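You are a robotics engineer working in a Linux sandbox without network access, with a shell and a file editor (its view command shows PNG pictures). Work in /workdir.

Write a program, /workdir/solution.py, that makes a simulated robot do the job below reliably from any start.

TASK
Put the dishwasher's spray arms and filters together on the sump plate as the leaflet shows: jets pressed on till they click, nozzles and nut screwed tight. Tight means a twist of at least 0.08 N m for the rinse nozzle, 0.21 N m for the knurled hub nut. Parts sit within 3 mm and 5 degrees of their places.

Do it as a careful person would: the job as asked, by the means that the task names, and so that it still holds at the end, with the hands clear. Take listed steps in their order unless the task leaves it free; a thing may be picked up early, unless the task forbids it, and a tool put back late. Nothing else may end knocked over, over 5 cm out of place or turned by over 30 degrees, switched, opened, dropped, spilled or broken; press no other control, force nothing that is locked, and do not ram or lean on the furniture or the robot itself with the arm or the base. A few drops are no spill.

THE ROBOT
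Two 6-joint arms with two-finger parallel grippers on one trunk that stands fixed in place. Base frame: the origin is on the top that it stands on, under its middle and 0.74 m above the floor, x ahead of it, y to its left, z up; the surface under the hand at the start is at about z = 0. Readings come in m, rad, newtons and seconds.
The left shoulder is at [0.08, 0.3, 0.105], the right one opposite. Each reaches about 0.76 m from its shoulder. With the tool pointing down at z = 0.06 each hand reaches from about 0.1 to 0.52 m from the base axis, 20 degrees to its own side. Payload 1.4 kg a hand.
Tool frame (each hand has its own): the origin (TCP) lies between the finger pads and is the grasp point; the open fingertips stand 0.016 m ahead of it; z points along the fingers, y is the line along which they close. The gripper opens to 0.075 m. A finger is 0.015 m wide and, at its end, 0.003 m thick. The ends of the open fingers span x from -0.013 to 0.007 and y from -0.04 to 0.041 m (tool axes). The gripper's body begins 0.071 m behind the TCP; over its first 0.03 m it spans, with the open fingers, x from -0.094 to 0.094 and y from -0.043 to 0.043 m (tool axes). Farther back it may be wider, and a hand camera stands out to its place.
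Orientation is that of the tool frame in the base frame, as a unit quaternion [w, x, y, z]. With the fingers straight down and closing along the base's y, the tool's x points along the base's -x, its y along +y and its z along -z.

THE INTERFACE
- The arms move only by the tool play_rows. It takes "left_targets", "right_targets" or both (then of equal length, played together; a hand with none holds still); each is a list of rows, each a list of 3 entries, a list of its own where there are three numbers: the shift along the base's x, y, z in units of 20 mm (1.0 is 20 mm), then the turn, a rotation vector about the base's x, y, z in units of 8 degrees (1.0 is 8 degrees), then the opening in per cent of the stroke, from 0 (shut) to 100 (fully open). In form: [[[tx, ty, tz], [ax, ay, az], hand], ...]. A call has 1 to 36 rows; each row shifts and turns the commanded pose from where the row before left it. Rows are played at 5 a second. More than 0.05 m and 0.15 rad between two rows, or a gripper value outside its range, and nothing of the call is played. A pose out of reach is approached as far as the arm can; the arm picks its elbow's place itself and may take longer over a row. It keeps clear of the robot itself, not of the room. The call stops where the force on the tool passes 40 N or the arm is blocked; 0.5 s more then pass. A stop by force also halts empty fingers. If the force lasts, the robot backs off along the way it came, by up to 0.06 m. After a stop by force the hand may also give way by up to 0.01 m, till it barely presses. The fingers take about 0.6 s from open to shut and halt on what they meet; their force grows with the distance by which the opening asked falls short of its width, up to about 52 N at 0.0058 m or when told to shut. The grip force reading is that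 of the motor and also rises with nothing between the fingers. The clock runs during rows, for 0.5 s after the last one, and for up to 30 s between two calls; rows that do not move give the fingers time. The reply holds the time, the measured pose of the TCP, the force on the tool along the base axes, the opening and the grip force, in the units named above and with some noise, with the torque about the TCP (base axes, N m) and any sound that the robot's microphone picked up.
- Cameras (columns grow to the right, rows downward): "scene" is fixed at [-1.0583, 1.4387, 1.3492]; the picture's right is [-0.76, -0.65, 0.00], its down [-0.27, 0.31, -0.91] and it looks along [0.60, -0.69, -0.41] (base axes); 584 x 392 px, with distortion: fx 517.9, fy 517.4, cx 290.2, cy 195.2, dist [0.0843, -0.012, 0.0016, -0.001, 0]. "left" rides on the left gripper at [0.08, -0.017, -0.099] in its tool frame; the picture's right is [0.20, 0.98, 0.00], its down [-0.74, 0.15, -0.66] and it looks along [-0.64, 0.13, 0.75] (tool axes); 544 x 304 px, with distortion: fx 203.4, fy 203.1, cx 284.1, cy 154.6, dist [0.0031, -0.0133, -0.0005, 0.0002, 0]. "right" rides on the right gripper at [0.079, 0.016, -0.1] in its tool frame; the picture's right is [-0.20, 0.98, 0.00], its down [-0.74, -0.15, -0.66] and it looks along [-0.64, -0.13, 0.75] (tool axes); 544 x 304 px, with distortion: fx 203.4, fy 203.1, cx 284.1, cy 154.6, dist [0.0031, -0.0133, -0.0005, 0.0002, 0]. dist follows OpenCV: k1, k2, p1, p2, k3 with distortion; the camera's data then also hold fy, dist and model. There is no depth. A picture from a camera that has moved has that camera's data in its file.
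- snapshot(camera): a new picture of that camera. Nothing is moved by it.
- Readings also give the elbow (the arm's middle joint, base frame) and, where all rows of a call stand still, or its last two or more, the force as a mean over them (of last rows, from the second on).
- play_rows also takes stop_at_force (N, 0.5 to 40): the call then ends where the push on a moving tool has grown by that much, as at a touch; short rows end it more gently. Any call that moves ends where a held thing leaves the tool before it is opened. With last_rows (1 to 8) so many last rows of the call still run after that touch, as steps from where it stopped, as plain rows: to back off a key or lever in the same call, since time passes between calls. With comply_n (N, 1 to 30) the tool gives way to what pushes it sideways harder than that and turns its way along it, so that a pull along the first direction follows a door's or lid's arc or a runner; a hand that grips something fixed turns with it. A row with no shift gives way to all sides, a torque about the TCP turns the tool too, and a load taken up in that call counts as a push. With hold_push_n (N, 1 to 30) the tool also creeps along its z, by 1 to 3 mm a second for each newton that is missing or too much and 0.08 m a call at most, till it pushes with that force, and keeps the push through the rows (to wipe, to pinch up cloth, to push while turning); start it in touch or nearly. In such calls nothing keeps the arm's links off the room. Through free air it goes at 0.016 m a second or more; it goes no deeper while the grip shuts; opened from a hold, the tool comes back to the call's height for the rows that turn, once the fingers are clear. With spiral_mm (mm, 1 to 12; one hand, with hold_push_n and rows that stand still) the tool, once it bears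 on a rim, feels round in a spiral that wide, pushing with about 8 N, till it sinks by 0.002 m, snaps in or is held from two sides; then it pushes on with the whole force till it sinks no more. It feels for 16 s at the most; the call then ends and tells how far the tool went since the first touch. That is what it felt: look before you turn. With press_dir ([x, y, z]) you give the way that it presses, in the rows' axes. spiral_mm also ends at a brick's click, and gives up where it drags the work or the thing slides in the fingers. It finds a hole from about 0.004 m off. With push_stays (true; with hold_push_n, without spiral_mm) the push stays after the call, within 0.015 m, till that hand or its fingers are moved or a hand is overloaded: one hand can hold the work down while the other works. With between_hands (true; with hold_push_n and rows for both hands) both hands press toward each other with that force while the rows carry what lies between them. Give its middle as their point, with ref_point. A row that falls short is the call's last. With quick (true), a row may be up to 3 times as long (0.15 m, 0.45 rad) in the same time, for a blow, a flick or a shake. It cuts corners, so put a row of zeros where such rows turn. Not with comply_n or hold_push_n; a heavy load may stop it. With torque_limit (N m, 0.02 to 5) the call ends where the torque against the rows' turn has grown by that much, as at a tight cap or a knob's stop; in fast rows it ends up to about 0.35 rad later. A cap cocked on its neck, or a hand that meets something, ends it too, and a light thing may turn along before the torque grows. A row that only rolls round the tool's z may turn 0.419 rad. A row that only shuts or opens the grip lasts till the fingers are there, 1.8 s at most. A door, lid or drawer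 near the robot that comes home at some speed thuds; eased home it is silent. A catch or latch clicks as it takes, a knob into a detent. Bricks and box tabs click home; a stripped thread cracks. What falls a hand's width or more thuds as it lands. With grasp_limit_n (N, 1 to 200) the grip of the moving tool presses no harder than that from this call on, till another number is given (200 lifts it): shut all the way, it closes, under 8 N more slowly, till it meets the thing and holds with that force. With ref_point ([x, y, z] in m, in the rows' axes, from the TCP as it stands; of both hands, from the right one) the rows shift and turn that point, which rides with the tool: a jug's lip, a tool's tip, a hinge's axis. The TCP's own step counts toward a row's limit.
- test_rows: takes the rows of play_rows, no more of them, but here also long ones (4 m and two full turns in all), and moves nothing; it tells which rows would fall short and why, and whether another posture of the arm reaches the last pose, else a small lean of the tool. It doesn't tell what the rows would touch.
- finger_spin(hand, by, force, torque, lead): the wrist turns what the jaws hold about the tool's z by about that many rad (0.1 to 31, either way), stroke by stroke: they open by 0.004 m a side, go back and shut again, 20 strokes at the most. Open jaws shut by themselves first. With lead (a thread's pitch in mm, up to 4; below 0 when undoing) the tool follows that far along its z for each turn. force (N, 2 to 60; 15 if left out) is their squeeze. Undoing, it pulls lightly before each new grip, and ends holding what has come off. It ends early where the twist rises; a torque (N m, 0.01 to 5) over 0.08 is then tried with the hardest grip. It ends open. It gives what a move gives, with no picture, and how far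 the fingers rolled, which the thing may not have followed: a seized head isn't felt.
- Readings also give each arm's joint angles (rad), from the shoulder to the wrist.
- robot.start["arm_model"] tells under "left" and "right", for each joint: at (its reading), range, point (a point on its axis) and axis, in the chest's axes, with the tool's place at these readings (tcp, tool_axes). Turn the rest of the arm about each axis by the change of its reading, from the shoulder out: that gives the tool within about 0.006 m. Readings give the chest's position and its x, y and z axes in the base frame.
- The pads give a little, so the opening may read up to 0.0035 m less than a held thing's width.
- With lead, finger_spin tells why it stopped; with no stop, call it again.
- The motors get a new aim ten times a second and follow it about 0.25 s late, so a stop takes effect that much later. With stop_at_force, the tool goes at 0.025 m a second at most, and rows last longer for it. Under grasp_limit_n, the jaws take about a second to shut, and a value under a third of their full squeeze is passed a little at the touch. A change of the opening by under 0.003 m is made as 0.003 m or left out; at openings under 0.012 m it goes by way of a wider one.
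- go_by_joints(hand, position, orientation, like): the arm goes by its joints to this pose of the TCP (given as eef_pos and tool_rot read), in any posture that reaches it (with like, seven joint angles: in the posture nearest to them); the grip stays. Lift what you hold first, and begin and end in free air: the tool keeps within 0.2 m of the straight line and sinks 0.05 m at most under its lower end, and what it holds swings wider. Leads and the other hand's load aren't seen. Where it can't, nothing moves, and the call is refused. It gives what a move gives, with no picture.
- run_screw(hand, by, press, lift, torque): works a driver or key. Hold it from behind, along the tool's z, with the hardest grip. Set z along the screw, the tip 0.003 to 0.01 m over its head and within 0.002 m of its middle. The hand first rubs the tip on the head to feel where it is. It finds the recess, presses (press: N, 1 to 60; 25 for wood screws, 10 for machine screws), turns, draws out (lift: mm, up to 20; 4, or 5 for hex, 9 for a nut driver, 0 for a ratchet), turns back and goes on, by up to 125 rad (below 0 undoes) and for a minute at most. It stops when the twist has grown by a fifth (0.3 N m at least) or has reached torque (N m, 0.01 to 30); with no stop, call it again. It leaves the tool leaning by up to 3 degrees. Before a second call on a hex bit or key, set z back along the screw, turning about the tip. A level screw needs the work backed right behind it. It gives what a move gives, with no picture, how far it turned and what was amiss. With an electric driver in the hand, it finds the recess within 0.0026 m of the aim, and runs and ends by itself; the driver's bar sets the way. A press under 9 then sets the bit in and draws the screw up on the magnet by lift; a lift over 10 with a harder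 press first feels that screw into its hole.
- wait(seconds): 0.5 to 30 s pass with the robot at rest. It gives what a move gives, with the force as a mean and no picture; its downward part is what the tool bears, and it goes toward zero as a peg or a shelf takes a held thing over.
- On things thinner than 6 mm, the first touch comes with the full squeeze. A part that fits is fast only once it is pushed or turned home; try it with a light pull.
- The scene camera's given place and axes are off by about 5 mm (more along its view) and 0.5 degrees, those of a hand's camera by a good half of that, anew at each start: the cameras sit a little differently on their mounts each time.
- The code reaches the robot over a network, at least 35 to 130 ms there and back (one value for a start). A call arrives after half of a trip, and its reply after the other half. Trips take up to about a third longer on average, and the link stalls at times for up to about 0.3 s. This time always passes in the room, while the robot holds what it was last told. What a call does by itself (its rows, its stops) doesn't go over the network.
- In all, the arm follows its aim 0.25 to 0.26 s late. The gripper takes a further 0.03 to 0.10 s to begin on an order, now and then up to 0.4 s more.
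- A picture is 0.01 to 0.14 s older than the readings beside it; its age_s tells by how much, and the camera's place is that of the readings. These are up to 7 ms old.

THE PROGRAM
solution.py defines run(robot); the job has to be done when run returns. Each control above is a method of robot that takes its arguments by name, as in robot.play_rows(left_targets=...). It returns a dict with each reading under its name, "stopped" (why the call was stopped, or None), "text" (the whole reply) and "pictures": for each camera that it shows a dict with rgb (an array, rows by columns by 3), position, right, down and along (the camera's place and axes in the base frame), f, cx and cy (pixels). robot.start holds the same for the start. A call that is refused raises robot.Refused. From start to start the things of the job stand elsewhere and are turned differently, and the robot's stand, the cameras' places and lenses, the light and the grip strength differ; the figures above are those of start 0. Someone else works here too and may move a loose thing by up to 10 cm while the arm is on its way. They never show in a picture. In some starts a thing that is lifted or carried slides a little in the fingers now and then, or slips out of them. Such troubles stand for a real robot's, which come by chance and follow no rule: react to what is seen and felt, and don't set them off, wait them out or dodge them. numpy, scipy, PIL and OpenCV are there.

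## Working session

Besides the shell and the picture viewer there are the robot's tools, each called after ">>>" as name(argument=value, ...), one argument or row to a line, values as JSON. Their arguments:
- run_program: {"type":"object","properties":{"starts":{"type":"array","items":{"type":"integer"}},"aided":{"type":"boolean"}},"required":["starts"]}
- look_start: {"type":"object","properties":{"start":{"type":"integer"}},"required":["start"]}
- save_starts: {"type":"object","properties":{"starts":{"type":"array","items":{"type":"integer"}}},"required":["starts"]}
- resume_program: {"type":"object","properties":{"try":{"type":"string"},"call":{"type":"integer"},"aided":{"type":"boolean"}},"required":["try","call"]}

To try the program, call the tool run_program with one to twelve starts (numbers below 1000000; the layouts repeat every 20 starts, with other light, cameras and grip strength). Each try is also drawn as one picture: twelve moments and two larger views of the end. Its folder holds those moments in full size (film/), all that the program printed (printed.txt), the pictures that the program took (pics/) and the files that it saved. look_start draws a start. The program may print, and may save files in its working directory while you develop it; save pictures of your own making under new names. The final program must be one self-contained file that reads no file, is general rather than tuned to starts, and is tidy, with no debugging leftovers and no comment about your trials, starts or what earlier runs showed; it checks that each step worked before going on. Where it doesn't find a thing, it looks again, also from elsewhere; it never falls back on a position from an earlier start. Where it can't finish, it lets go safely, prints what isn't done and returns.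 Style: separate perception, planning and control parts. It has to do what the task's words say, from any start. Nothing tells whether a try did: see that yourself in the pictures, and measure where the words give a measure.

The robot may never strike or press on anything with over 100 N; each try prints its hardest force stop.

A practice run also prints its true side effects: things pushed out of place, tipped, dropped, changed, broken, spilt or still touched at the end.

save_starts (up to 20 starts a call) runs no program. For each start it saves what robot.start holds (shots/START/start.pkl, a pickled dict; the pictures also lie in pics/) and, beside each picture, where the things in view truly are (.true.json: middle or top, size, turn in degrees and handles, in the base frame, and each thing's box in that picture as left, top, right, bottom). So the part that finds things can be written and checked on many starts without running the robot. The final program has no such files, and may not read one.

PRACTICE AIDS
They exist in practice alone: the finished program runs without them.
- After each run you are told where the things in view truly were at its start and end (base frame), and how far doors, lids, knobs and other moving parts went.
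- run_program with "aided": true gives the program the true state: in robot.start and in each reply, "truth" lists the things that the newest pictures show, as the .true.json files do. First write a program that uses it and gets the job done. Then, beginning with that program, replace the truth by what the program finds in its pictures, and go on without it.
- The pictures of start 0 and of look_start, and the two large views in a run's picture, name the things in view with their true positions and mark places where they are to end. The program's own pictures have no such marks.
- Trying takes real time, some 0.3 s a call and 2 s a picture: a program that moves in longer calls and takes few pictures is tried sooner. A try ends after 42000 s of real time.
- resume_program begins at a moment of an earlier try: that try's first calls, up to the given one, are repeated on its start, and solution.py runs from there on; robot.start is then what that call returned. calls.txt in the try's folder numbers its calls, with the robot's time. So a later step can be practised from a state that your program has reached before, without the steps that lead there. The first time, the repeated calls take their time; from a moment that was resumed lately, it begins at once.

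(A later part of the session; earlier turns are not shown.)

>>> run_program(
  starts=[9,10,11,12,13,14,15,16,17,18,19,3],
  aided=true,
)

```text
start 9: the program ran to its end; ended at 2377 s after 1501 calls; force stops 0; side effects: none; picture: runs/024_start9/film.png
truly, at the start (base frame, m): sump plate middle [0.339, -0.012, 0.07], turned -94.0 degrees; filter cup middle [0.45, 0.345, 0.025], turned -90.0 degrees; filter cup middle [0.445, -0.335, 0.025], turned -90.0 degrees; overflow pipe middle [0.445, -0.402, 0.051], turned -90.0 degrees; bearing bush middle [0.388, 0.368, 0.01], turned -90.0 degrees; wash arm middle [0.35, 0.228, 0.017], turned 0.0 degrees; spacer sleeve middle [0.388, 0.28, 0.016], turned 111.0 degrees; rinse arm middle [0.35, -0.265, 0.015], turned 0.0 degrees; top collar middle [0.391, -0.353, 0.008], turned 21.0 degrees; knurled hub nut middle [0.36, -0.404, 0.012], turned -90.0 degrees; wash jet middle [0.242, 0.37, 0.013], turned -90.0 degrees; wash jet middle [0.242, 0.315, 0.013], turned -90.0 degrees; wash jet middle [0.288, 0.37, 0.013], turned -90.0 degrees; wash jet middle [0.288, 0.315, 0.013], turned -90.0 degrees; wash jet middle [0.334, 0.37, 0.013], turned -90.0 degrees; wash jet middle [0.307, 0.285, 0.013], turned 1.0 degrees
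truly, at the end (base frame, m): sump plate middle [0.339, -0.012, 0.07], turned -94.0 degrees; filter cup middle [0.308, 0.062, 0.029], turned -105.0 degrees; filter cup middle [0.299, -0.081, 0.029], turned -92.0 degrees; overflow pipe middle [0.387, -0.147, 0.055], turned -53.0 degrees; bearing bush middle [0.339, -0.012, 0.058], turned -160.0 degrees; wash arm middle [0.339, -0.012, 0.077], turned -93.0 degrees; spacer sleeve middle [0.339, -0.012, 0.094], turned 69.0 degrees; rinse arm middle [0.339, -0.012, 0.117], turned 31.0 degrees; top collar middle [0.34, -0.012, 0.125], turned 65.0 degrees; knurled hub nut middle [0.339, -0.012, 0.137], turned -14.0 degrees; wash jet middle [0.341, 0.033, 0.09], turned -159.0 degrees; wash jet middle [0.343, 0.066, 0.09], turned -145.0 degrees; wash jet middle [0.332, -0.123, 0.09], turned -174.0 degrees; wash jet middle [0.334, -0.09, 0.09], turned -152.0 degrees; wash jet middle [0.345, 0.099, 0.09], turned -41.0 degrees; rinse nozzle middle [0.248, -0.067, 0.128], turned 92.0 degrees
Trying again, because the right arm cannot reach far enough.
The rinse nozzle is tight at 0.19 N m.
The rinse nozzle is tight at 0.22 N m.
The rinse nozzle is tight at 0.21 N m.
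The rinse nozzle is tight at 0.22 N m.
Trying again, because the knurled hub nut does not go onto its seat.
Trying again, because the knurled hub nut does not go onto its seat.
Trying again, because the knurled hub nut does not go onto its seat.
The knurled hub nut is tight at 0.36 N m.
Everything is fitted.

start 10: the program ran to its end; ended at 2218 s after 1386 calls; force stops 0; side effects: none; picture: runs/024_start10/film.png
truly, at the start (base frame, m): sump plate middle [0.286, -0.155, 0.07], turned -92.0 degrees; filter cup middle [0.411, 0.202, 0.025], turned -91.0 degrees; filter cup middle [0.392, -0.478, 0.025], turned -91.0 degrees; overflow pipe middle [0.39, -0.545, 0.051], turned -91.0 degrees; bearing bush middle [0.349, 0.226, 0.01], turned -91.0 degrees; wash arm middle [0.308, 0.087, 0.017], turned -1.0 degrees; spacer sleeve middle [0.344, 0.147, 0.016], turned -76.0 degrees; rinse arm middle [0.298, -0.406, 0.015], turned -1.0 degrees; top collar middle [0.337, -0.501, 0.008], turned -174.0 degrees; knurled hub nut middle [0.305, -0.545, 0.012], turned -91.0 degrees; wash jet middle [0.203, 0.231, 0.013], turned -91.0 degrees; wash jet middle [0.202, 0.176, 0.013], turned -91.0 degrees; wash jet middle [0.249, 0.23, 0.013], turned -91.0 degrees; wash jet middle [0.248, 0.175, 0.013], turned -91.0 degrees; wash jet middle [0.295, 0.229, 0.013], turned -91.0 degrees; wash jet middle [0.294, 0.174, 0.013], turned -91.0 degrees
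truly, at the end (base frame, m): sump plate middle [0.286, -0.155, 0.07], turned -92.0 degrees; filter cup middle [0.248, -0.226, 0.029], turned -117.0 degrees; filter cup middle [0.252, -0.082, 0.029], turned -14.0 degrees; overflow pipe middle [0.339, -0.288, 0.055], turned -62.0 degrees; wash arm middle [0.286, -0.155, 0.077], turned 88.0 degrees; spacer sleeve middle [0.286, -0.155, 0.094], turned -104.0 degrees; rinse arm middle [0.285, -0.155, 0.117], turned 32.0 degrees; top collar middle [0.286, -0.155, 0.125], turned -104.0 degrees; knurled hub nut middle [0.305, -0.533, 0.012], turned -86.0 degrees; wash jet middle [0.291, -0.045, 0.09], turned -166.0 degrees; wash jet middle [0.284, -0.2, 0.09], turned -149.0 degrees; wash jet middle [0.281, -0.266, 0.09], turned -167.0 degrees; wash jet middle [0.289, -0.077, 0.09], turned -103.0 degrees; wash jet middle [0.288, -0.11, 0.09], turned -155.0 degrees; wash jet middle [0.283, -0.233, 0.09], turned -140.0 degrees; rinse nozzle middle [0.237, -0.187, 0.128], turned 63.0 degrees
The rinse nozzle is tight at 0.22 N m.
The rinse nozzle is tight at 0.18 N m.
The rinse nozzle is tight at 0.23 N m.
The rinse nozzle is tight at 0.19 N m.
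Trying again, because the knurled hub nut does not go onto its seat.
Trying again, because the knurled hub nut does not go onto its seat.
Trying again, because the knurled hub nut does not go onto its seat.
Trying again, because the knurled hub nut does not go onto its seat.
Stopped, because the knurled hub nut does not go onto its seat.
Not done: knurled hub nut

start 11: the program ran to its end; ended at 1997 s after 1205 calls; force stops 0; side effects: none; picture: runs/024_start11/film.png
truly, at the start (base frame, m): sump plate middle [0.333, -0.026, 0.07], turned -89.0 degrees; filter cup middle [0.457, 0.344, 0.025], turned -92.0 degrees; filter cup middle [0.431, -0.336, 0.025], turned -92.0 degrees; overflow pipe middle [0.429, -0.403, 0.051], turned -92.0 degrees; bearing bush middle [0.396, 0.369, 0.01], turned -92.0 degrees; wash arm middle [0.354, 0.23, 0.017], turned -2.0 degrees; spacer sleeve middle [0.369, 0.287, 0.016], turned 24.0 degrees; rinse arm middle [0.338, -0.263, 0.015], turned -2.0 degrees; top collar middle [0.346, -0.34, 0.008], turned -92.0 degrees; knurled hub nut middle [0.344, -0.402, 0.012], turned -92.0 degrees; wash jet middle [0.25, 0.375, 0.013], turned -92.0 degrees; wash jet middle [0.248, 0.32, 0.013], turned -92.0 degrees; wash jet middle [0.296, 0.374, 0.013], turned -92.0 degrees; wash jet middle [0.294, 0.319, 0.013], turned -92.0 degrees; wash jet middle [0.342, 0.372, 0.013], turned -92.0 degrees; wash jet middle [0.319, 0.288, 0.013], turned -168.0 degrees
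truly, at the end (base frame, m): sump plate middle [0.333, -0.026, 0.07], turned -89.0 degrees; filter cup middle [0.296, 0.046, 0.029], turned -102.0 degrees; filter cup middle [0.298, -0.099, 0.029], turned -89.0 degrees; overflow pipe middle [0.393, -0.156, 0.055], turned -64.0 degrees; wash arm middle [0.333, -0.025, 0.077], turned -89.0 degrees; spacer sleeve middle [0.333, -0.026, 0.094], turned -29.0 degrees; rinse arm middle [0.333, -0.026, 0.117], turned 35.0 degrees; top collar middle [0.333, -0.026, 0.125], turned -30.0 degrees; knurled hub nut middle [0.333, -0.026, 0.137], turned 12.0 degrees; wash jet middle [0.332, 0.02, 0.09], turned -140.0 degrees; wash jet middle [0.335, -0.103, 0.09], turned 177.0 degrees; wash jet middle [0.336, -0.136, 0.09], turned -172.0 degrees; wash jet middle [0.334, -0.07, 0.09], turned -148.0 degrees; wash jet middle [0.33, 0.086, 0.09], turned -163.0 degrees; wash jet middle [0.331, 0.053, 0.09], turned 138.0 degrees; rinse nozzle middle [0.42, 0.035, 0.128], turned 61.0 degrees
The rinse nozzle is tight at 0.20 N m.
The rinse nozzle is tight at 0.19 N m.
The rinse nozzle is tight at 0.23 N m.
The rinse nozzle is tight at 0.20 N m.
Trying again, because the knurled hub nut does not go onto its seat.
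The knurled hub nut is tight at 0.35 N m.
Everything is fitted.

start 12: the program ran to its end; ended at 1843 s after 1084 calls; force stops 0; side effects: none; picture: runs/024_start12/film.png
truly, at the start (base frame, m): sump plate middle [0.32, 0.03, 0.07], turned -90.0 degrees; filter cup middle [0.46, 0.395, 0.025], turned -91.0 degrees; filter cup middle [0.443, -0.285, 0.025], turned -91.0 degrees; overflow pipe middle [0.441, -0.352, 0.051], turned -91.0 degrees; bearing bush middle [0.399, 0.419, 0.01], turned -91.0 degrees; wash arm middle [0.358, 0.28, 0.017], turned -1.0 degrees; spacer sleeve middle [0.397, 0.359, 0.016], turned -91.0 degrees; rinse arm middle [0.349, -0.213, 0.015], turned -1.0 degrees; top collar middle [0.357, -0.29, 0.008], turned -91.0 degrees; knurled hub nut middle [0.356, -0.352, 0.012], turned -91.0 degrees; wash jet middle [0.299, 0.423, 0.013], turned -91.0 degrees; wash jet middle [0.298, 0.368, 0.013], turned -91.0 degrees; wash jet middle [0.345, 0.422, 0.013], turned -91.0 degrees; wash jet middle [0.385, 0.322, 0.013], turned 170.0 degrees; rinse nozzle middle [0.297, -0.289, 0.013], turned -91.0 degrees; rinse nozzle middle [0.296, -0.349, 0.013], turned -91.0 degrees
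truly, at the end (base frame, m): sump plate middle [0.32, 0.03, 0.07], turned -90.0 degrees; filter cup middle [0.285, 0.102, 0.029], turned -103.0 degrees; filter cup middle [0.284, -0.043, 0.029], turned -89.0 degrees; overflow pipe middle [0.376, -0.102, 0.055], turned -52.0 degrees; bearing bush middle [0.32, 0.03, 0.058], turned -153.0 degrees; wash arm middle [0.32, 0.03, 0.077], turned -89.0 degrees; spacer sleeve middle [0.32, 0.03, 0.094], turned -122.0 degrees; rinse arm middle [0.32, 0.03, 0.117], turned 34.0 degrees; top collar middle [0.32, 0.03, 0.125], turned -61.0 degrees; knurled hub nut middle [0.32, 0.03, 0.137], turned 38.0 degrees; wash jet middle [0.321, -0.048, 0.09], turned -168.0 degrees; wash jet middle [0.321, -0.081, 0.09], turned -171.0 degrees; wash jet middle [0.32, 0.075, 0.09], turned -139.0 degrees; wash jet middle [0.32, 0.108, 0.09], turned -131.0 degrees; wash jet middle [0.319, 0.141, 0.09], turned 134.0 degrees; rinse nozzle middle [0.408, 0.089, 0.128], turned -60.0 degrees
The rinse nozzle is tight at 0.30 N m.
The rinse nozzle is tight at 0.23 N m.
Trying again, because the right arm cannot reach far enough.
The rinse nozzle is tight at 0.26 N m.
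The rinse nozzle is tight at 0.20 N m.
The knurled hub nut is tight at 0.35 N m.
Everything is fitted.

start 13: the program ran to its end; ended at 1932 s after 1183 calls; force stops 0; side effects: none; picture: runs/024_start13/film.png
truly, at the start (base frame, m): sump plate middle [0.331, -0.035, 0.07], turned -90.0 degrees; filter cup middle [0.45, 0.345, 0.025], turned -90.0 degrees; filter cup middle [0.445, -0.335, 0.025], turned -90.0 degrees; overflow pipe middle [0.445, -0.402, 0.051], turned -90.0 degrees; bearing bush middle [0.388, 0.368, 0.01], turned -90.0 degrees; wash arm middle [0.35, 0.228, 0.017], turned 0.0 degrees; spacer sleeve middle [0.388, 0.308, 0.016], turned -90.0 degrees; rinse arm middle [0.35, -0.265, 0.015], turned 0.0 degrees; top collar middle [0.352, -0.352, 0.008], turned 150.0 degrees; knurled hub nut middle [0.36, -0.404, 0.012], turned -90.0 degrees; wash jet middle [0.242, 0.37, 0.013], turned -90.0 degrees; wash jet middle [0.242, 0.315, 0.013], turned -90.0 degrees; wash jet middle [0.288, 0.37, 0.013], turned -90.0 degrees; wash jet middle [0.288, 0.315, 0.013], turned -90.0 degrees; wash jet middle [0.334, 0.37, 0.013], turned -90.0 degrees; wash jet middle [0.334, 0.315, 0.013], turned -90.0 degrees
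truly, at the end (base frame, m): sump plate middle [0.331, -0.035, 0.07], turned -90.0 degrees; filter cup middle [0.295, -0.107, 0.029], turned -150.0 degrees; filter cup middle [0.295, 0.036, 0.029], turned -29.0 degrees; overflow pipe middle [0.389, -0.167, 0.055], turned -49.0 degrees; wash arm middle [0.331, -0.035, 0.077], turned -91.0 degrees; spacer sleeve middle [0.331, -0.036, 0.094], turned -160.0 degrees; rinse arm middle [0.331, -0.036, 0.117], turned 34.0 degrees; top collar middle [0.332, -0.035, 0.125], turned -150.0 degrees; knurled hub nut middle [0.331, -0.035, 0.137], turned 9.0 degrees; wash jet middle [0.329, -0.113, 0.09], turned 160.0 degrees; wash jet middle [0.329, -0.146, 0.09], turned 176.0 degrees; wash jet middle [0.33, -0.08, 0.09], turned -159.0 degrees; wash jet middle [0.331, 0.01, 0.09], turned -126.0 degrees; wash jet middle [0.333, 0.076, 0.09], turned -164.0 degrees; wash jet middle [0.332, 0.043, 0.09], turned -105.0 degrees; rinse nozzle middle [0.244, -0.095, 0.128], turned 78.0 degrees
The rinse nozzle is tight at 0.20 N m.
The rinse nozzle is tight at 0.19 N m.
Trying again, because the right arm cannot reach far enough.
The rinse nozzle is tight at 0.21 N m.
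The rinse nozzle is tight at 0.22 N m.
The knurled hub nut is tight at 0.37 N m.
Everything is fitted.

start 14: the program ran to its end; ended at 1540 s after 959 calls; force stops 0; side effects: none; picture: runs/024_start14/film.png
truly, at the start (base frame, m): sump plate middle [0.32, -0.02, 0.07], turned -90.0 degrees; filter cup middle [0.45, 0.345, 0.025], turned -90.0 degrees; filter cup middle [0.445, -0.335, 0.025], turned -90.0 degrees; overflow pipe middle [0.445, -0.402, 0.051], turned -90.0 degrees; bearing bush middle [0.388, 0.368, 0.01], turned -90.0 degrees; wash arm middle [0.35, 0.228, 0.017], turned 0.0 degrees; spacer sleeve middle [0.388, 0.308, 0.016], turned -90.0 degrees; rinse arm middle [0.35, -0.265, 0.015], turned 0.0 degrees; top collar middle [0.38, -0.349, 0.008], turned -45.0 degrees; knurled hub nut middle [0.36, -0.404, 0.012], turned -90.0 degrees; wash jet middle [0.242, 0.37, 0.013], turned -90.0 degrees; wash jet middle [0.242, 0.315, 0.013], turned -90.0 degrees; wash jet middle [0.288, 0.37, 0.013], turned -90.0 degrees; wash jet middle [0.288, 0.315, 0.013], turned -90.0 degrees; wash jet middle [0.334, 0.37, 0.013], turned -90.0 degrees; wash jet middle [0.334, 0.315, 0.013], turned -90.0 degrees
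truly, at the end (base frame, m): sump plate middle [0.32, -0.02, 0.07], turned -90.0 degrees; filter cup middle [0.284, 0.053, 0.029], turned -105.0 degrees; filter cup middle [0.284, -0.093, 0.029], turned -88.0 degrees; overflow pipe middle [0.377, -0.152, 0.055], turned -50.0 degrees; bearing bush middle [0.32, -0.02, 0.058], turned -156.0 degrees; wash arm middle [0.32, -0.02, 0.077], turned -91.0 degrees; spacer sleeve middle [0.32, -0.02, 0.094], turned -130.0 degrees; rinse arm middle [0.32, -0.02, 0.117], turned 34.0 degrees; top collar middle [0.381, -0.347, 0.008], turned -45.0 degrees; knurled hub nut middle [0.361, -0.402, 0.012], turned -90.0 degrees; wash jet middle [0.32, 0.025, 0.09], turned -140.0 degrees; wash jet middle [0.321, 0.058, 0.09], turned -164.0 degrees; wash jet middle [0.322, 0.091, 0.09], turned -150.0 degrees; rinse nozzle middle [0.272, -0.052, 0.128], turned 79.0 degrees; rinse nozzle middle [0.232, -0.078, 0.128], turned 20.0 degrees; rinse nozzle middle [0.409, 0.039, 0.128], turned 20.0 degrees
Trying again, because the left arm cannot reach far enough.
The rinse nozzle is tight at 0.22 N m.
The rinse nozzle is tight at 0.20 N m.
Trying again, because the right arm cannot reach far enough.
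Trying again, because the rinse nozzle jams before it is home.
The rinse nozzle is tight at 0.18 N m.
The rinse nozzle is tight at 0.19 N m.
Trying again, because no hand can bring a top collar to its seat.
Trying again, because no hand can bring a top collar to its seat.
Trying again, because no hand can bring a top collar to its seat.
Trying again, because no hand can bring a top collar to its seat.
Stopped, because no hand can bring a top collar to its seat.
Not done: top collar, knurled hub nut

start 15: the program ran to its end; ended at 2317 s after 1407 calls; force stops 0; side effects: none; picture: runs/024_start15/film.png
truly, at the start (base frame, m): sump plate middle [0.32, -0.02, 0.07], turned -90.0 degrees; filter cup middle [0.45, 0.345, 0.025], turned -90.0 degrees; filter cup middle [0.445, -0.335, 0.025], turned -90.0 degrees; overflow pipe middle [0.445, -0.402, 0.051], turned -90.0 degrees; bearing bush middle [0.388, 0.368, 0.01], turned -90.0 degrees; wash arm middle [0.35, 0.228, 0.017], turned 0.0 degrees; spacer sleeve middle [0.388, 0.308, 0.016], turned -90.0 degrees; rinse arm middle [0.35, -0.265, 0.015], turned 0.0 degrees; top collar middle [0.393, -0.33, 0.008], turned -105.0 degrees; knurled hub nut middle [0.36, -0.404, 0.012], turned -90.0 degrees; wash jet middle [0.242, 0.37, 0.013], turned -90.0 degrees; wash jet middle [0.242, 0.315, 0.013], turned -90.0 degrees; wash jet middle [0.288, 0.37, 0.013], turned -90.0 degrees; wash jet middle [0.288, 0.315, 0.013], turned -90.0 degrees; wash jet middle [0.334, 0.37, 0.013], turned -90.0 degrees; wash jet middle [0.334, 0.315, 0.013], turned -90.0 degrees
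truly, at the end (base frame, m): sump plate middle [0.323, -0.018, 0.07], turned -90.0 degrees; filter cup middle [0.287, 0.054, 0.029], turned -102.0 degrees; filter cup middle [0.287, -0.089, 0.029], turned -89.0 degrees; overflow pipe middle [0.379, -0.15, 0.055], turned -49.0 degrees; wash arm middle [0.323, -0.017, 0.077], turned -90.0 degrees; spacer sleeve middle [0.323, -0.017, 0.094], turned -145.0 degrees; rinse arm middle [0.323, -0.018, 0.117], turned 35.0 degrees; top collar middle [0.323, -0.018, 0.125], turned -65.0 degrees; knurled hub nut middle [0.323, -0.018, 0.137], turned -13.0 degrees; wash jet middle [0.323, 0.094, 0.09], turned 175.0 degrees; wash jet middle [0.323, 0.028, 0.09], turned -115.0 degrees; wash jet middle [0.323, 0.061, 0.09], turned -148.0 degrees; rinse nozzle middle [0.236, -0.078, 0.128], turned 85.0 degrees; rinse nozzle middle [0.371, 0.015, 0.128], turned 81.0 degrees; rinse nozzle middle [0.275, -0.051, 0.128], turned 20.0 degrees; rinse nozzle middle [0.411, 0.042, 0.128], turned 0.0 degrees
Trying again, because the left arm cannot reach far enough.
The rinse nozzle is tight at 0.23 N m.
The rinse nozzle is tight at 0.25 N m.
Trying again, because the fingers did not get hold of the rinse nozzle.
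The rinse nozzle is tight at 0.29 N m.
The rinse nozzle is tight at 0.21 N m.
Trying again, because the knurled hub nut does not go onto its seat.
Trying again, because the knurled hub nut does not go onto its seat.
Trying again, because the knurled hub nut does not go onto its seat.
The knurled hub nut is tight at 0.36 N m.
Everything is fitted.

start 16: the program ran to its end; ended at 1949 s after 1128 calls; force stops 0; side effects: none; picture: runs/024_start16/film.png
truly, at the start (base frame, m): sump plate middle [0.335, -0.026, 0.07], turned -85.0 degrees; filter cup middle [0.45, 0.345, 0.025], turned -90.0 degrees; filter cup middle [0.445, -0.335, 0.025], turned -90.0 degrees; overflow pipe middle [0.445, -0.402, 0.051], turned -90.0 degrees; bearing bush middle [0.388, 0.368, 0.01], turned -90.0 degrees; wash arm middle [0.35, 0.228, 0.017], turned 0.0 degrees; spacer sleeve middle [0.388, 0.308, 0.016], turned -90.0 degrees; rinse arm middle [0.353, -0.246, 0.015], turned -179.0 degrees; top collar middle [0.349, -0.318, 0.008], turned 12.0 degrees; knurled hub nut middle [0.36, -0.404, 0.012], turned -90.0 degrees; wash jet middle [0.242, 0.37, 0.013], turned -90.0 degrees; wash jet middle [0.242, 0.315, 0.013], turned -90.0 degrees; wash jet middle [0.288, 0.37, 0.013], turned -90.0 degrees; wash jet middle [0.288, 0.315, 0.013], turned -90.0 degrees; wash jet middle [0.334, 0.37, 0.013], turned -90.0 degrees; wash jet middle [0.334, 0.315, 0.013], turned -90.0 degrees
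truly, at the end (base frame, m): sump plate middle [0.335, -0.026, 0.07], turned -85.0 degrees; filter cup middle [0.306, -0.101, 0.029], turned -157.0 degrees; filter cup middle [0.293, 0.042, 0.029], turned -40.0 degrees; overflow pipe middle [0.403, -0.153, 0.055], turned -61.0 degrees; wash arm middle [0.335, -0.025, 0.077], turned -87.0 degrees; spacer sleeve middle [0.335, -0.027, 0.094], turned -136.0 degrees; rinse arm middle [0.335, -0.026, 0.117], turned -140.0 degrees; top collar middle [0.335, -0.026, 0.125], turned 81.0 degrees; knurled hub nut middle [0.335, -0.026, 0.137], turned 31.0 degrees; wash jet middle [0.332, 0.02, 0.09], turned -153.0 degrees; wash jet middle [0.341, -0.136, 0.09], turned -170.0 degrees; wash jet middle [0.329, 0.085, 0.09], turned -159.0 degrees; wash jet middle [0.331, 0.053, 0.09], turned -147.0 degrees; rinse nozzle middle [0.254, -0.094, 0.128], turned 85.0 degrees; rinse nozzle middle [0.38, 0.011, 0.128], turned 69.0 degrees; rinse nozzle middle [0.416, 0.042, 0.128], turned -11.0 degrees
Trying again, because the right arm stopped in row 3 (right hand): the held thing left the tool; the commanded pose is now the measured one.
The rinse nozzle is tight at 0.21 N m.
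The rinse nozzle is tight at 0.19 N m.
The rinse nozzle is tight at 0.20 N m.
The rinse nozzle is tight at 0.26 N m.
The knurled hub nut is tight at 0.41 N m.
Everything is fitted.

start 17: the program ran to its end; ended at 2359 s after 1473 calls; force stops 0; side effects: none; picture: runs/024_start17/film.png
truly, at the start (base frame, m): sump plate middle [0.337, -0.11, 0.07], turned -89.0 degrees; filter cup middle [0.453, 0.251, 0.025], turned -90.0 degrees; filter cup middle [0.445, -0.429, 0.025], turned -90.0 degrees; overflow pipe middle [0.445, -0.496, 0.051], turned -90.0 degrees; bearing bush middle [0.391, 0.274, 0.01], turned -90.0 degrees; wash arm middle [0.352, 0.135, 0.017], turned 0.0 degrees; spacer sleeve middle [0.391, 0.214, 0.016], turned -90.0 degrees; rinse arm middle [0.35, -0.358, 0.015], turned 0.0 degrees; top collar middle [0.36, -0.435, 0.008], turned -90.0 degrees; knurled hub nut middle [0.36, -0.497, 0.012], turned -90.0 degrees; wash jet middle [0.245, 0.277, 0.013], turned -90.0 degrees; wash jet middle [0.291, 0.277, 0.013], turned -90.0 degrees; wash jet middle [0.337, 0.277, 0.013], turned -90.0 degrees; wash jet middle [0.361, 0.178, 0.013], turned -60.0 degrees; rinse nozzle middle [0.245, -0.435, 0.013], turned -90.0 degrees; rinse nozzle middle [0.245, -0.495, 0.013], turned -90.0 degrees
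truly, at the end (base frame, m): sump plate middle [0.337, -0.109, 0.07], turned -89.0 degrees; filter cup middle [0.303, -0.182, 0.029], turned -127.0 degrees; overflow pipe middle [0.397, -0.24, 0.055], turned -59.0 degrees; bearing bush middle [0.338, -0.109, 0.058], turned -137.0 degrees; wash arm middle [0.338, -0.11, 0.077], turned -91.0 degrees; spacer sleeve middle [0.337, -0.11, 0.094], turned -119.0 degrees; rinse arm middle [0.338, -0.109, 0.117], turned 36.0 degrees; top collar middle [0.338, -0.109, 0.125], turned -23.0 degrees; knurled hub nut middle [0.362, -0.491, 0.012], turned -104.0 degrees; wash jet middle [0.339, -0.065, 0.09], turned 178.0 degrees; wash jet middle [0.336, -0.188, 0.09], turned -151.0 degrees; wash jet middle [0.339, -0.032, 0.09], turned -128.0 degrees; wash jet middle [0.335, -0.221, 0.09], turned -160.0 degrees; wash jet middle [0.34, 0.001, 0.09], turned -133.0 degrees; wash jet middle [0.337, -0.155, 0.09], turned -108.0 degrees; rinse nozzle middle [0.29, -0.143, 0.128], turned 67.0 degrees
The rinse nozzle is tight at 0.20 N m.
The rinse nozzle is tight at 0.21 N m.
The rinse nozzle is tight at 0.20 N m.
The rinse nozzle is tight at 0.25 N m.
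Trying again, because the knurled hub nut does not go onto its seat.
Trying again, because the knurled hub nut does not go onto its seat.
Trying again, because the knurled hub nut does not go onto its seat.
Trying again, because the knurled hub nut does not go onto its seat.
Stopped, because the knurled hub nut does not go onto its seat.
Not done: knurled hub nut

start 18: the program ran to its end; ended at 2441 s after 1497 calls; force stops 1, the hardest at 40 N; side effects: none; picture: runs/024_start18/film.png
truly, at the start (base frame, m): sump plate middle [0.333, -0.023, 0.07], turned -91.0 degrees; filter cup middle [0.45, 0.345, 0.025], turned -90.0 degrees; filter cup middle [0.445, -0.335, 0.025], turned -90.0 degrees; overflow pipe middle [0.445, -0.402, 0.051], turned -90.0 degrees; bearing bush middle [0.388, 0.368, 0.01], turned -90.0 degrees; wash arm middle [0.35, 0.228, 0.017], turned 0.0 degrees; spacer sleeve middle [0.388, 0.308, 0.016], turned -90.0 degrees; rinse arm middle [0.35, -0.265, 0.015], turned 0.0 degrees; top collar middle [0.381, -0.35, 0.008], turned -177.0 degrees; knurled hub nut middle [0.36, -0.404, 0.012], turned -90.0 degrees; wash jet middle [0.242, 0.37, 0.013], turned -90.0 degrees; wash jet middle [0.242, 0.315, 0.013], turned -90.0 degrees; wash jet middle [0.288, 0.37, 0.013], turned -90.0 degrees; wash jet middle [0.288, 0.315, 0.013], turned -90.0 degrees; wash jet middle [0.334, 0.37, 0.013], turned -90.0 degrees; wash jet middle [0.374, 0.272, 0.013], turned -179.0 degrees
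truly, at the end (base frame, m): sump plate middle [0.333, -0.023, 0.07], turned -91.0 degrees; filter cup middle [0.298, 0.05, 0.029], turned -87.0 degrees; overflow pipe middle [0.388, -0.156, 0.055], turned -50.0 degrees; wash arm middle [0.333, -0.023, 0.077], turned -92.0 degrees; rinse arm middle [0.333, -0.023, 0.117], turned 34.0 degrees; knurled hub nut middle [0.367, -0.406, 0.012], turned -93.0 degrees; wash jet middle [0.336, 0.055, 0.09], turned -174.0 degrees; wash jet middle [0.337, 0.088, 0.09], turned 173.0 degrees; rinse nozzle middle [0.381, 0.009, 0.128], turned 20.0 degrees; rinse nozzle middle [0.421, 0.036, 0.13], turned 154.0 degrees; rinse parts tray middle [0.35, -0.329, 0.009], turned -90.0 degrees; wash parts tray middle [0.35, 0.29, 0.006], turned -90.0 degrees
Trying again, because the spacer sleeve is not where it was.
Trying again, because the right arm cannot reach far enough.
The rinse nozzle is tight at 0.22 N m.
The rinse nozzle is tight at 0.21 N m.
Trying again, because the right arm did not get to its goal.
Trying again, because the fingers did not get hold of the rinse nozzle.
Trying again, because the right arm stopped in row 2 (right hand): the force on the tool passed its limit at 40 N (the readings are from after the stop); the commanded pose is now the measured one.
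The rinse nozzle is tight at 0.23 N m.
The rinse nozzle is tight at 0.27 N m.
Trying again, because the knurled hub nut does not go onto its seat.
Trying again, because the knurled hub nut does not go onto its seat.
Trying again, because the knurled hub nut does not go onto its seat.
Trying again, because the knurled hub nut does not go onto its seat.
Stopped, because the knurled hub nut does not go onto its seat.
Not done: knurled hub nut

start 19: the program ran to its end; ended at 1949 s after 1129 calls; force stops 0; side effects: none; picture: runs/024_start19/film.png
truly, at the start (base frame, m): sump plate middle [0.32, -0.02, 0.07], turned -90.0 degrees; filter cup middle [0.45, 0.345, 0.025], turned -90.0 degrees; filter cup middle [0.445, -0.335, 0.025], turned -90.0 degrees; overflow pipe middle [0.445, -0.402, 0.051], turned -90.0 degrees; bearing bush middle [0.388, 0.368, 0.01], turned -90.0 degrees; wash arm middle [0.35, 0.228, 0.017], turned 0.0 degrees; spacer sleeve middle [0.388, 0.308, 0.016], turned -90.0 degrees; rinse arm middle [0.35, -0.265, 0.015], turned 0.0 degrees; top collar middle [0.36, -0.342, 0.008], turned -90.0 degrees; knurled hub nut middle [0.36, -0.404, 0.012], turned -90.0 degrees; wash jet middle [0.242, 0.315, 0.013], turned -90.0 degrees; wash jet middle [0.288, 0.37, 0.013], turned -90.0 degrees; wash jet middle [0.288, 0.315, 0.013], turned -90.0 degrees; wash jet middle [0.334, 0.37, 0.013], turned -90.0 degrees; wash jet middle [0.336, 0.34, 0.013], turned -93.0 degrees; rinse nozzle middle [0.3, -0.342, 0.013], turned -90.0 degrees
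truly, at the end (base frame, m): sump plate middle [0.32, -0.02, 0.07], turned -90.0 degrees; filter cup middle [0.284, 0.052, 0.029], turned -102.0 degrees; filter cup middle [0.284, -0.092, 0.029], turned -89.0 degrees; overflow pipe middle [0.377, -0.152, 0.055], turned -49.0 degrees; wash arm middle [0.32, -0.019, 0.077], turned -90.0 degrees; spacer sleeve middle [0.32, -0.02, 0.094], turned -134.0 degrees; rinse arm middle [0.32, -0.02, 0.117], turned 34.0 degrees; top collar middle [0.32, -0.02, 0.125], turned -30.0 degrees; knurled hub nut middle [0.32, -0.02, 0.137], turned 10.0 degrees; wash jet middle [0.32, 0.026, 0.09], turned -139.0 degrees; wash jet middle [0.32, -0.097, 0.09], turned -173.0 degrees; wash jet middle [0.32, -0.13, 0.09], turned -136.0 degrees; wash jet middle [0.321, 0.092, 0.09], turned -163.0 degrees; wash jet middle [0.321, 0.059, 0.09], turned -155.0 degrees; rinse nozzle middle [0.233, -0.08, 0.128], turned 78.0 degrees; rinse nozzle middle [0.368, 0.012, 0.128], turned 19.0 degrees
Trying again, because the wash jet is not where it was.
The rinse nozzle is tight at 0.21 N m.
The rinse nozzle is tight at 0.21 N m.
Trying again, because the right arm cannot reach far enough.
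The rinse nozzle is tight at 0.26 N m.
The rinse nozzle is tight at 0.32 N m.
The knurled hub nut is tight at 0.35 N m.
Everything is fitted.

start 3: the program ran to its end; ended at 1278 s after 827 calls; force stops 0; side effects: none; picture: runs/024_start3/film.png
truly, at the start (base frame, m): sump plate middle [0.332, -0.01, 0.07], turned -90.0 degrees; filter cup middle [0.45, 0.345, 0.025], turned -90.0 degrees; filter cup middle [0.445, -0.335, 0.025], turned -90.0 degrees; overflow pipe middle [0.445, -0.402, 0.051], turned -90.0 degrees; bearing bush middle [0.388, 0.368, 0.01], turned -90.0 degrees; wash arm middle [0.35, 0.228, 0.017], turned 0.0 degrees; spacer sleeve middle [0.386, 0.289, 0.016], turned 28.0 degrees; rinse arm middle [0.35, -0.265, 0.015], turned 0.0 degrees; top collar middle [0.36, -0.342, 0.008], turned -90.0 degrees; knurled hub nut middle [0.36, -0.404, 0.012], turned -90.0 degrees; wash jet middle [0.242, 0.37, 0.013], turned -90.0 degrees; wash jet middle [0.242, 0.315, 0.013], turned -90.0 degrees; wash jet middle [0.288, 0.37, 0.013], turned -90.0 degrees; wash jet middle [0.288, 0.315, 0.013], turned -90.0 degrees; wash jet middle [0.334, 0.37, 0.013], turned -90.0 degrees; wash jet middle [0.334, 0.315, 0.013], turned -90.0 degrees
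truly, at the end (base frame, m): sump plate middle [0.332, -0.01, 0.07], turned -90.0 degrees; filter cup middle [0.295, 0.062, 0.029], turned -103.0 degrees; filter cup middle [0.295, -0.083, 0.029], turned -89.0 degrees; overflow pipe middle [0.388, -0.143, 0.055], turned -50.0 degrees; bearing bush middle [0.332, -0.01, 0.058], turned -155.0 degrees; wash arm middle [0.331, -0.011, 0.077], turned -92.0 degrees; spacer sleeve middle [0.331, -0.01, 0.094], turned -16.0 degrees; rinse arm middle [0.332, -0.011, 0.118], turned -1.0 degrees; top collar middle [0.36, -0.342, 0.008], turned -90.0 degrees; knurled hub nut middle [0.36, -0.404, 0.012], turned -90.0 degrees; wash jet middle [0.334, 0.067, 0.09], turned -177.0 degrees; wash jet middle [0.327, -0.122, 0.09], turned 171.0 degrees; wash jet middle [0.333, 0.034, 0.09], turned -143.0 degrees; wash jet middle [0.336, 0.1, 0.09], turned -121.0 degrees; wash jet middle [0.328, -0.089, 0.09], turned -138.0 degrees; rinse nozzle middle [0.245, -0.342, 0.013], turned -90.0 degrees
Trying again, because the left arm cannot reach far enough.
The rinse nozzle is tight at 0.22 N m.
The rinse nozzle is tight at 0.20 N m.
Trying again, because the right arm cannot reach far enough.
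Trying again, because the right arm stopped in row 4 (right hand): the held thing left the tool; the commanded pose is now the measured one.
Trying again, because the rinse arm is not where it was.
Stopped, because the sump plate is not to be found.
Not done: rinse nozzle, rinse nozzle, top collar, knurled hub nut
```

```bash
cd /workdir && sed -n '/STEP 18 /,$p' runs/024_start10/trace.txt | sed -E 's/ +/ /g' | cut -c1-215 | head -42
```

```text
[893 1460s] STEP 18 knurled hub nut cpu 146
[893 1460s] plan right cost 3.8 lean 10 take -47 fit 29 swing 60 from [ 311. -548. 4.]
[901 1473s] took ['0.46/1.00', '0.45/1.00', 'grip'] gap 30.2 fit 0.44 in hand [ 2.31 -0.18 18.83]
[907 1484s] aim [0. 0.] at [-0.02 -0.11 12.44 0.3 -0.09] fit 0.40/0.68 on 0.64/0.15 (true [ 286. -154.] z[140. 157.] yaw 45.0 tilt 1) (true [ 286. -155.] z[ 0. 139.] yaw -92.0 tilt 0)
[908 1485s] felt rise 8.4 (true [ 286. -155.] z[137. 153.] yaw 46.0 tilt 0)
[908 1485s] feel round at 3.0
[909 1490s] felt rise 8.1 (true [ 286. -155.] z[137. 153.] yaw 47.0 tilt 0)
[910 1492s] felt rise 15.9 (true [ 287. -154.] z[144. 161.] yaw 47.0 tilt 0)
[911 1492s] lowered False, deepen -1.4
[913 1494s] aim [0. 0.] at [ 0.27 -0.17 13.71 -0.06 -0.06] fit 0.38/0.73 on 0.62/0.15 (true [ 287. -155.] z[141. 157.] yaw 47.0 tilt 0) (true [ 286. -155.] z[ 0. 139.] yaw -92.0 tilt 0)
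[914 1496s] felt rise 9.0 (true [ 286. -155.] z[137. 153.] yaw 48.0 tilt 0)
[914 1496s] feel round at 3.0
[915 1501s] felt rise 8.9 (true [ 286. -155.] z[137. 153.] yaw 48.0 tilt 0)
[916 1502s] felt rise 14.2 (true [ 287. -154.] z[142. 158.] yaw 49.0 tilt 0)
[917 1502s] lowered False, deepen -0.8
[919 1504s] aim [0. 0.] at [ 0.14 -0.29 12.68 -0.05 0.11] fit 0.38/0.73 on 0.63/0.15 (true [ 287. -154.] z[140. 156.] yaw 49.0 tilt 0) (true [ 286. -155.] z[ 0. 139.] yaw -92.0 tilt 0)
[920 1506s] felt rise 9.2 (true [ 286. -155.] z[137. 153.] yaw 49.0 tilt 0)
[920 1506s] feel round at 3.0
[921 1511s] felt rise 9.0 (true [ 286. -155.] z[137. 153.] yaw 49.0 tilt 0)
[922 1513s] felt rise 14.6 (true [ 287. -154.] z[142. 158.] yaw 50.0 tilt 0)
[923 1513s] lowered False, deepen -0.6
[930 1520s] aim [-0. -1.5] at [-0.15 -1.17 13.4 0.11 -0.08] fit 0.40/0.76 on 0.62/0.15 (true [ 287. -155.] z[140. 156.] yaw 50.0 tilt 0) (true [ 286. -155.] z[ 0. 139.] yaw -92.0 tilt 0)
[931 1522s] felt rise 9.9 (true [ 286. -155.] z[137. 153.] yaw 50.0 tilt 0)
[931 1522s] feel round at 3.0
[932 1527s] felt rise 9.7 (true [ 286. -155.] z[137. 153.] yaw 50.0 tilt 0)
[933 1528s] felt rise 16.1 (true [ 287. -154.] z[143. 159.] yaw 50.0 tilt 0)
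[934 1528s] lowered False, deepen 0.1
[941 1535s] aim [0. 1.5] at [-0.17 2.22 13.49 0.04 -0. ] fit 0.38/0.76 on 0.66/0.15 (true [ 287. -152.] z[140. 157.] yaw 51.0 tilt 1) (true [ 286. -155.] z[ 0. 139.] yaw -92.0 tilt 0)
[942 1537s] felt rise 12.0 (true [ 287. -152.] z[139. 156.] yaw 50.0 tilt 1)
[942 1537s] feel round at 3.0
[943 1542s] felt rise 11.8 (true [ 287. -152.] z[139. 156.] yaw 51.0 tilt 1)
[944 1543s] felt rise 15.0 (true [ 286. -151.] z[142. 159.] yaw 51.0 tilt 1)
[945 1543s] lowered False, deepen 2.2
[949 1548s] aim [-1.2 0. ] at [-1.47 -0.27 13.38 0.15 0.19] fit 0.37/0.70 on 0.63/0.15 (true [ 286. -156.] z[142. 158.] yaw 51.0 tilt 1) (true [ 286. -155.] z[ 0. 139.] yaw -92.0 tilt 0)
[950 1549s] felt rise 8.0 (true [ 286. -155.] z[137. 153.] yaw 51.0 tilt 0)
[950 1549s] feel round at 3.0
[951 1554s] felt rise 8.1 (true [ 286. -155.] z[137. 153.] yaw 51.0 tilt 0)
[952 1556s] felt rise 15.5 (true [ 286. -155.] z[145. 161.] yaw 51.0 tilt 0)
[953 1556s] lowered False, deepen -1.8
[960 1563s] aim [ 1.2 -0. ] at [ 1.24 -0.14 12.84 0.23 0.12] fit 0.41/0.73 on 0.67/0.15 (true [ 288. -154.] z[140. 156.] yaw 51.0 tilt 0) (true [ 286. -155.] z[ 0. 139.] yaw -92.0 tilt 0)
[961 1565s] felt rise 11.8 (true [ 289. -154.] z[139. 156.] yaw 51.0 tilt 1)
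[961 1565s] feel round at 3.0
```

```bash
cd /workdir && for s in 9 12 13 14 15 18 19 3; do echo "== $s"; grep -B3 -E "cannot reach" runs/024_start$s/trace.txt | grep -E "plan|reach|nudge " | sed -E 's/ +/ /g' | cut -c1-150; done
```

```text
== 9
[566 846s] TROUBLE in follow : the right arm cannot reach far enough
== 12
[747 1149s] TROUBLE in follow : the right arm cannot reach far enough
== 13
[767 1188s] TROUBLE in follow : the right arm cannot reach far enough
== 14
[287 450s] TROUBLE in follow : the left arm cannot reach far enough
[756 1172s] TROUBLE in follow : the right arm cannot reach far enough
== 15
[266 425s] TROUBLE in follow : the left arm cannot reach far enough
== 18
[596 953s] TROUBLE in follow : the right arm cannot reach far enough
== 19
[730 1175s] TROUBLE in follow : the right arm cannot reach far enough
== 3
[444 611s] TROUBLE in follow : the left arm cannot reach far enough
[805 1186s] TROUBLE in follow : the right arm cannot reach far enough
```

```bash
cd /workdir && sh_() { grep -B$2 -A$3 -m1 -E "\[$4 .*cannot reach" runs/024_start$1/trace.txt | sed -E 's/ +/ /g; s/\(true.*//' | cut -c1-140; echo; }; sh_ 9 6 2 566; sh_ 12 6 2 747; sh_ 14 6 2 287; sh_ 15 6 2 266;  sh_ 3 6 2 444; sh_ 18 6 2 596
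```

```text
[478 674s] placed [-0.22 -0.24 -0.23 0.06 -0.38 0.46] fit 0.44/0.75 on 0.49/0.26 support [-0.04 -0.11 -4.03] 
[478 674s] STEP 13 rinse nozzle cpu 107
[478 674s] plan right cost 8.3 lean 35 take -1 fit 46 swing 60 from [ 299. -401. 4.]
[488 689s] took ['0.49/1.00', '0.50/1.00', 'grip'] gap 16.1 fit 0.47 in hand [ 6.96 -0.19 16.1 ]
[499 703s] aim [0. 0.] at [-0.04 0.06 11.52 0. -0.1 ] fit 0.42/0.64 on 0.51/0.76 
[501 705s] felt rise 3.0 
[566 846s] TROUBLE in follow : the right arm cannot reach far enough
[569 849s] STEP 13 rinse nozzle cpu 115
[570 857s] plan left cost 4.2 lean 35 take 19 fit -41 swing 60 from [394. 7. 120.]

[693 1067s] plan right cost 10.5 lean 35 take 60 fit 50 swing 40 from [ 249. -291. 4.]
[707 1085s] took ['0.53/1.00', '0.52/1.00', 'grip', 'grip'] gap 16.1 fit 0.40 in hand [ 6.17 -0.11 16.59]
[723 1105s] aim [0. 0.] at [ 0.08 -0.64 12.54 0.07 0.05] fit 0.41/0.63 on 0.47/0.33 
[725 1106s] felt rise 8.2 
[725 1106s] feel round at 1.5
[727 1112s] felt rise 2.8 
[747 1149s] TROUBLE in follow : the right arm cannot reach far enough
[750 1152s] STEP 15 rinse nozzle cpu 130
[751 1160s] plan left cost 3.7 lean 30 take 30 fit -30 swing 60 from [414. 83. 118.]

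[263 413s] plan left cost 5.2 lean 20 take 22 fit -59 swing 0 from [288. 373. 4.]
[272 426s] took ['0.50/1.00', '0.41/1.00', 'grip'] gap 14.5 fit 0.38 in hand [ 5.78 0.2 17.8 ]
[282 441s] aim [0. 0.] at [-0.55 -0.14 7.34 -0.15 0.34] fit 0.48/0.57 on 0.57/0.21 
[284 442s] felt rise 6.3 
[284 442s] feel round at 1.5
[286 448s] felt rise 2.9 
[287 450s] TROUBLE in follow : the left arm cannot reach far enough
[290 453s] STEP 7 wash jet cpu 84
[291 461s] plan right cost 1.7 lean 5 take 18 fit 18 swing 0 from [ 323. -133. 82.]

[245 395s] placed [ 0.21 -0.02 0.68 0.19 0.05 15.05] fit 0.65/1.00 on 0.56/0.28 support [ -0.18 -0.23 -86.65] 
[245 395s] STEP 7 wash jet cpu 82
[245 395s] plan left cost 5.4 lean 20 take 20 fit -56 swing 0 from [285. 370. 4.]
[253 407s] took ['0.55/1.00', '0.38/1.00', 'grip'] gap 14.6 fit 0.45 in hand [ 3.83 0.16 17.02]
[263 422s] aim [0. 0.] at [-0.24 -0.42 9.16 -0.16 0.07] fit 0.55/0.56 on 0.63/0.19 
[265 423s] felt rise 1.9 
[266 425s] TROUBLE in follow : the left arm cannot reach far enough
[269 428s] STEP 7 wash jet cpu 85
[270 436s] plan right cost 1.8 lean 5 take 22 fit 22 swing 0 from [ 334. -131. 82.]

[417 578s] placed [ -0.19 0.03 0.54 0.11 0.31 -134.64] fit 0.50/1.00 on 0.48/0.43 support [ 0.13 -0.12 92.08] 
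[417 578s] STEP 10 wash jet cpu 97
[417 578s] plan left cost 5.7 lean 20 take 36 fit -58 swing 0 from [246. 313. 4.]
[432 596s] took ['0.36/1.00', '0.40/1.00', 'grip', 'grip'] gap 14.8 fit 0.37 in hand [ 4.62 0.23 20.33]
[442 610s] aim [0. 0.] at [ 0.59 -0.57 9.3 -0.24 -0.4 ] fit 0.48/0.57 on 0.56/0.21 
[444 611s] felt rise 2.5 
[444 611s] TROUBLE in follow : the left arm cannot reach far enough
[447 615s] STEP 10 wash jet cpu 100
[448 622s] plan right cost 1.9 lean 5 take 17 fit 17 swing 0 from [ 338. -124. 82.]

[508 780s] placed [-0.27 -0.31 -0.5 -0.52 -0.17 0.6 ] fit 0.45/0.76 on 0.48/0.35 support [-0.01 -0.05 -0.67] 
[508 780s] STEP 13 rinse nozzle cpu 112
[508 780s] plan right cost 6.0 lean 25 take -7 fit 50 swing 60 from [ 303. -341. 4.]
[517 794s] took ['0.45/1.00', '0.44/1.00', 'grip'] gap 16.1 fit 0.44 in hand [ 5.28 -0.01 18.12]
[531 813s] aim [0. 0.] at [-0.27 -0.05 11.58 -0.04 0.1 ] fit 0.46/0.62 on 0.46/0.75 
[533 815s] felt rise 3.1 
[596 953s] TROUBLE in follow : the right arm cannot reach far enough
[599 957s] STEP 13 rinse nozzle cpu 121
[600 964s] plan left cost 3.9 lean 30 take 14 fit -46 swing 60 from [391. -7. 120.]
```

```bash
cd /workdir && sed -n '/STEP 15 /,$p' runs/024_start3/trace.txt | sed -E 's/ +/ /g' | cut -c1-250 | head -30; echo; sed -n '/STEP 15 /,/STEP 17 /p' runs/024_start18/trace.txt | sed -E 's/ +/ /g' | cut -c1-250 | head -50
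```

```text
[752 1118s] STEP 15 rinse nozzle cpu 131
[752 1118s] plan right cost 9.1 lean 30 take -1 fit 49 swing 40 from [ 303. -404. 4.]
[762 1132s] took ['0.58/1.00', '0.52/1.00', 'grip'] gap 15.8 fit 0.47 in hand [ 7.07 0.01 19.25]
[776 1150s] aim [0. 0.] at [ 0.9 1.49 15.36 -0.05 -0.52] fit 0.48/0.69 on 0.45/0.27 (true [332. -11.] z[106. 128.] yaw 33.0 tilt 0)
[778 1151s] felt rise 9.4 
[778 1151s] feel round at 1.5
[780 1157s] felt rise 8.9 
[782 1159s] felt rise 15.9 
[783 1159s] lowered False, deepen 1.7
[796 1172s] aim [0. 0.] at [-1.53 0.01 8.57 0.08 0.29] fit 0.45/0.65 on 0.50/0.26 (true [331. -11.] z[106. 128.] yaw 33.0 tilt 0)
[798 1173s] felt rise 2.9 
[805 1186s] TROUBLE in screw : the fingers did not get hold of the rinse nozzle
[805 1186s] TROUBLE in follow : the right arm cannot reach far enough
[805 1186s] STEP 15 rinse nozzle cpu 138
[806 1190s] robot: ['right hand out of reach, approached as far as the arm can: row 3 (row 3: joint 4 at its end (1 is at the shoulder); short by 0.012 m and 0.035 rad)', 'stopped in row 4 (right hand): the held thing left the tool; the commanded pos
[806 1190s] TROUBLE in go : the right arm stopped in row 4 (right hand): the held thing left the tool; the commanded pose is now the measured one
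[806 1190s] STEP 15 rinse nozzle cpu 140
[807 1196s] plan left cost 4.2 lean 35 take 31 fit -29 swing 60 from [426. 41. 115.]
[810 1203s] spray scan False 0.07/0.09 3.3 -> 0.13/0.06 44.0 (true [332. -11.] z[ 97. 139.] yaw -1.0 tilt 5)
[810 1203s] TROUBLE in _check_part : the rinse arm is not where it was
[824 1258s] TROUBLE in go : there is no free way for the right hand
[826 1266s] TROUBLE in find_base : the sump plate is not to be found
[827 1278s] END cpu 185

[717 1191s] STEP 15 rinse nozzle cpu 135
[717 1191s] plan right cost 8.0 lean 35 take 1 fit 48 swing 60 from [ 303. -401. 4.]
[726 1205s] took ['0.42/1.00', '0.44/1.00', 'grip'] gap 16.1 fit 0.44 in hand [ 6.42 -0.05 17.9 ]
[728 1212s] TROUBLE in go : the right arm did not get to its goal
[734 1224s] STEP 15 rinse nozzle cpu 138
[734 1224s] plan right cost 8.2 lean 25 take 2 fit 48 swing 40 from [ 305. -402. 4.]
[742 1233s] took ['0.52/1.00', '0.47/1.00', 'grip'] gap 16.1 fit 0.43 in hand [ 6.11 -0.13 17.84]
[757 1253s] aim [0. 0.] at [ 0.21 0.82 17.18 -0.43 -0.86] fit 0.37/0.65 on 0.43/0.25 (true [333. -24.] z[106. 128.] yaw 32.0 tilt 0)
[759 1256s] felt rise 3.0 
[772 1280s] TROUBLE in screw : the fingers did not get hold of the rinse nozzle
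[775 1284s] STEP 15 rinse nozzle cpu 143
[776 1286s] robot: ['stops so far: 1, the hardest at 40 N', 'stopped in row 2 (right hand): the force on the tool passed its limit at 40 N (the readings are from after the stop); the commanded pose is now the me']
[776 1286s] TROUBLE in go : the right arm stopped in row 2 (right hand): the force on the tool passed its limit at 40 N (the readings are from after the stop); the commanded pose is now the measured one
[776 1286s] STEP 15 rinse nozzle cpu 145
[777 1295s] robot: ['stops so far: 1, the hardest at 40 N']
[777 1295s] plan left cost 4.2 lean 35 take 29 fit -31 swing 60 from [427. 31. 119.]
[778 1296s] robot: ['stops so far: 1, the hardest at 40 N']
[779 1302s] robot: ['stops so far: 1, the hardest at 40 N']
[780 1302s] spray scan True 0.52/0.09 11.1 -> 0.52/0.09 11.1 (true [333. -23.] z[ 97. 139.] yaw 23.0 tilt 5)
[781 1304s] robot: ['stops so far: 1, the hardest at 40 N']
[783 1306s] robot: ['stops so far: 1, the hardest at 40 N']
[784 1307s] robot: ['stops so far: 1, the hardest at 40 N']
[785 1309s] robot: ['stops so far: 1, the hardest at 40 N']
[786 1309s] took ['0.30/1.00', '0.33/1.00', 'grip'] gap 16.1 fit 0.34 in hand [ 6.56 0.09 15.29]
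[787 1311s] robot: ['stops so far: 1, the hardest at 40 N']
[788 1319s] robot: ['stops so far: 1, the hardest at 40 N']
[789 1320s] robot: ['stops so far: 1, the hardest at 40 N']
[790 1324s] robot: ['stops so far: 1, the hardest at 40 N']
[791 1324s] spray scan True 0.66/0.09 -0.1 -> 0.66/0.09 -0.1 (true [333. -23.] z[ 97. 139.] yaw 34.0 tilt 5)
[792 1326s] robot: ['stops so far: 1, the hardest at 40 N']
[793 1327s] robot: ['stops so far: 1, the hardest at 40 N']
[794 1331s] robot: ['stops so far: 1, the hardest at 40 N']
[795 1333s] robot: ['stops so far: 1, the hardest at 40 N']
[796 1337s] robot: ['stops so far: 1, the hardest at 40 N']
[797 1337s] spray scan True 0.61/0.09 0.3 -> 0.61/0.09 0.3 (true [333. -23.] z[ 96. 140.] yaw 34.0 tilt 6)
[798 1338s] robot: ['stops so far: 1, the hardest at 40 N']
[799 1340s] robot: ['stops so far: 1, the hardest at 40 N']
[800 1344s] robot: ['stops so far: 1, the hardest at 40 N']
[801 1345s] robot: ['stops so far: 1, the hardest at 40 N']
[802 1349s] robot: ['stops so far: 1, the hardest at 40 N']
[803 1349s] spray scan True 0.68/0.09 0.6 -> 0.68/0.09 0.6 (true [333. -23.] z[ 95. 141.] yaw 34.0 tilt 6)
[804 1351s] robot: ['stops so far: 1, the hardest at 40 N']
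[805 1352s] robot: ['stops so far: 1, the hardest at 40 N']
[806 1353s] robot: ['stops so far: 1, the hardest at 40 N']
[807 1355s] robot: ['stops so far: 1, the hardest at 40 N']
[808 1356s] robot: ['stops so far: 1, the hardest at 40 N']
[809 1357s] robot: ['stops so far: 1, the hardest at 40 N']
[810 1358s] robot: ['stops so far: 1, the hardest at 40 N']
[811 1359s] robot: ['stops so far: 1, the hardest at 40 N']
[812 1360s] robot: ['stops so far: 1, the hardest at 40 N']
```

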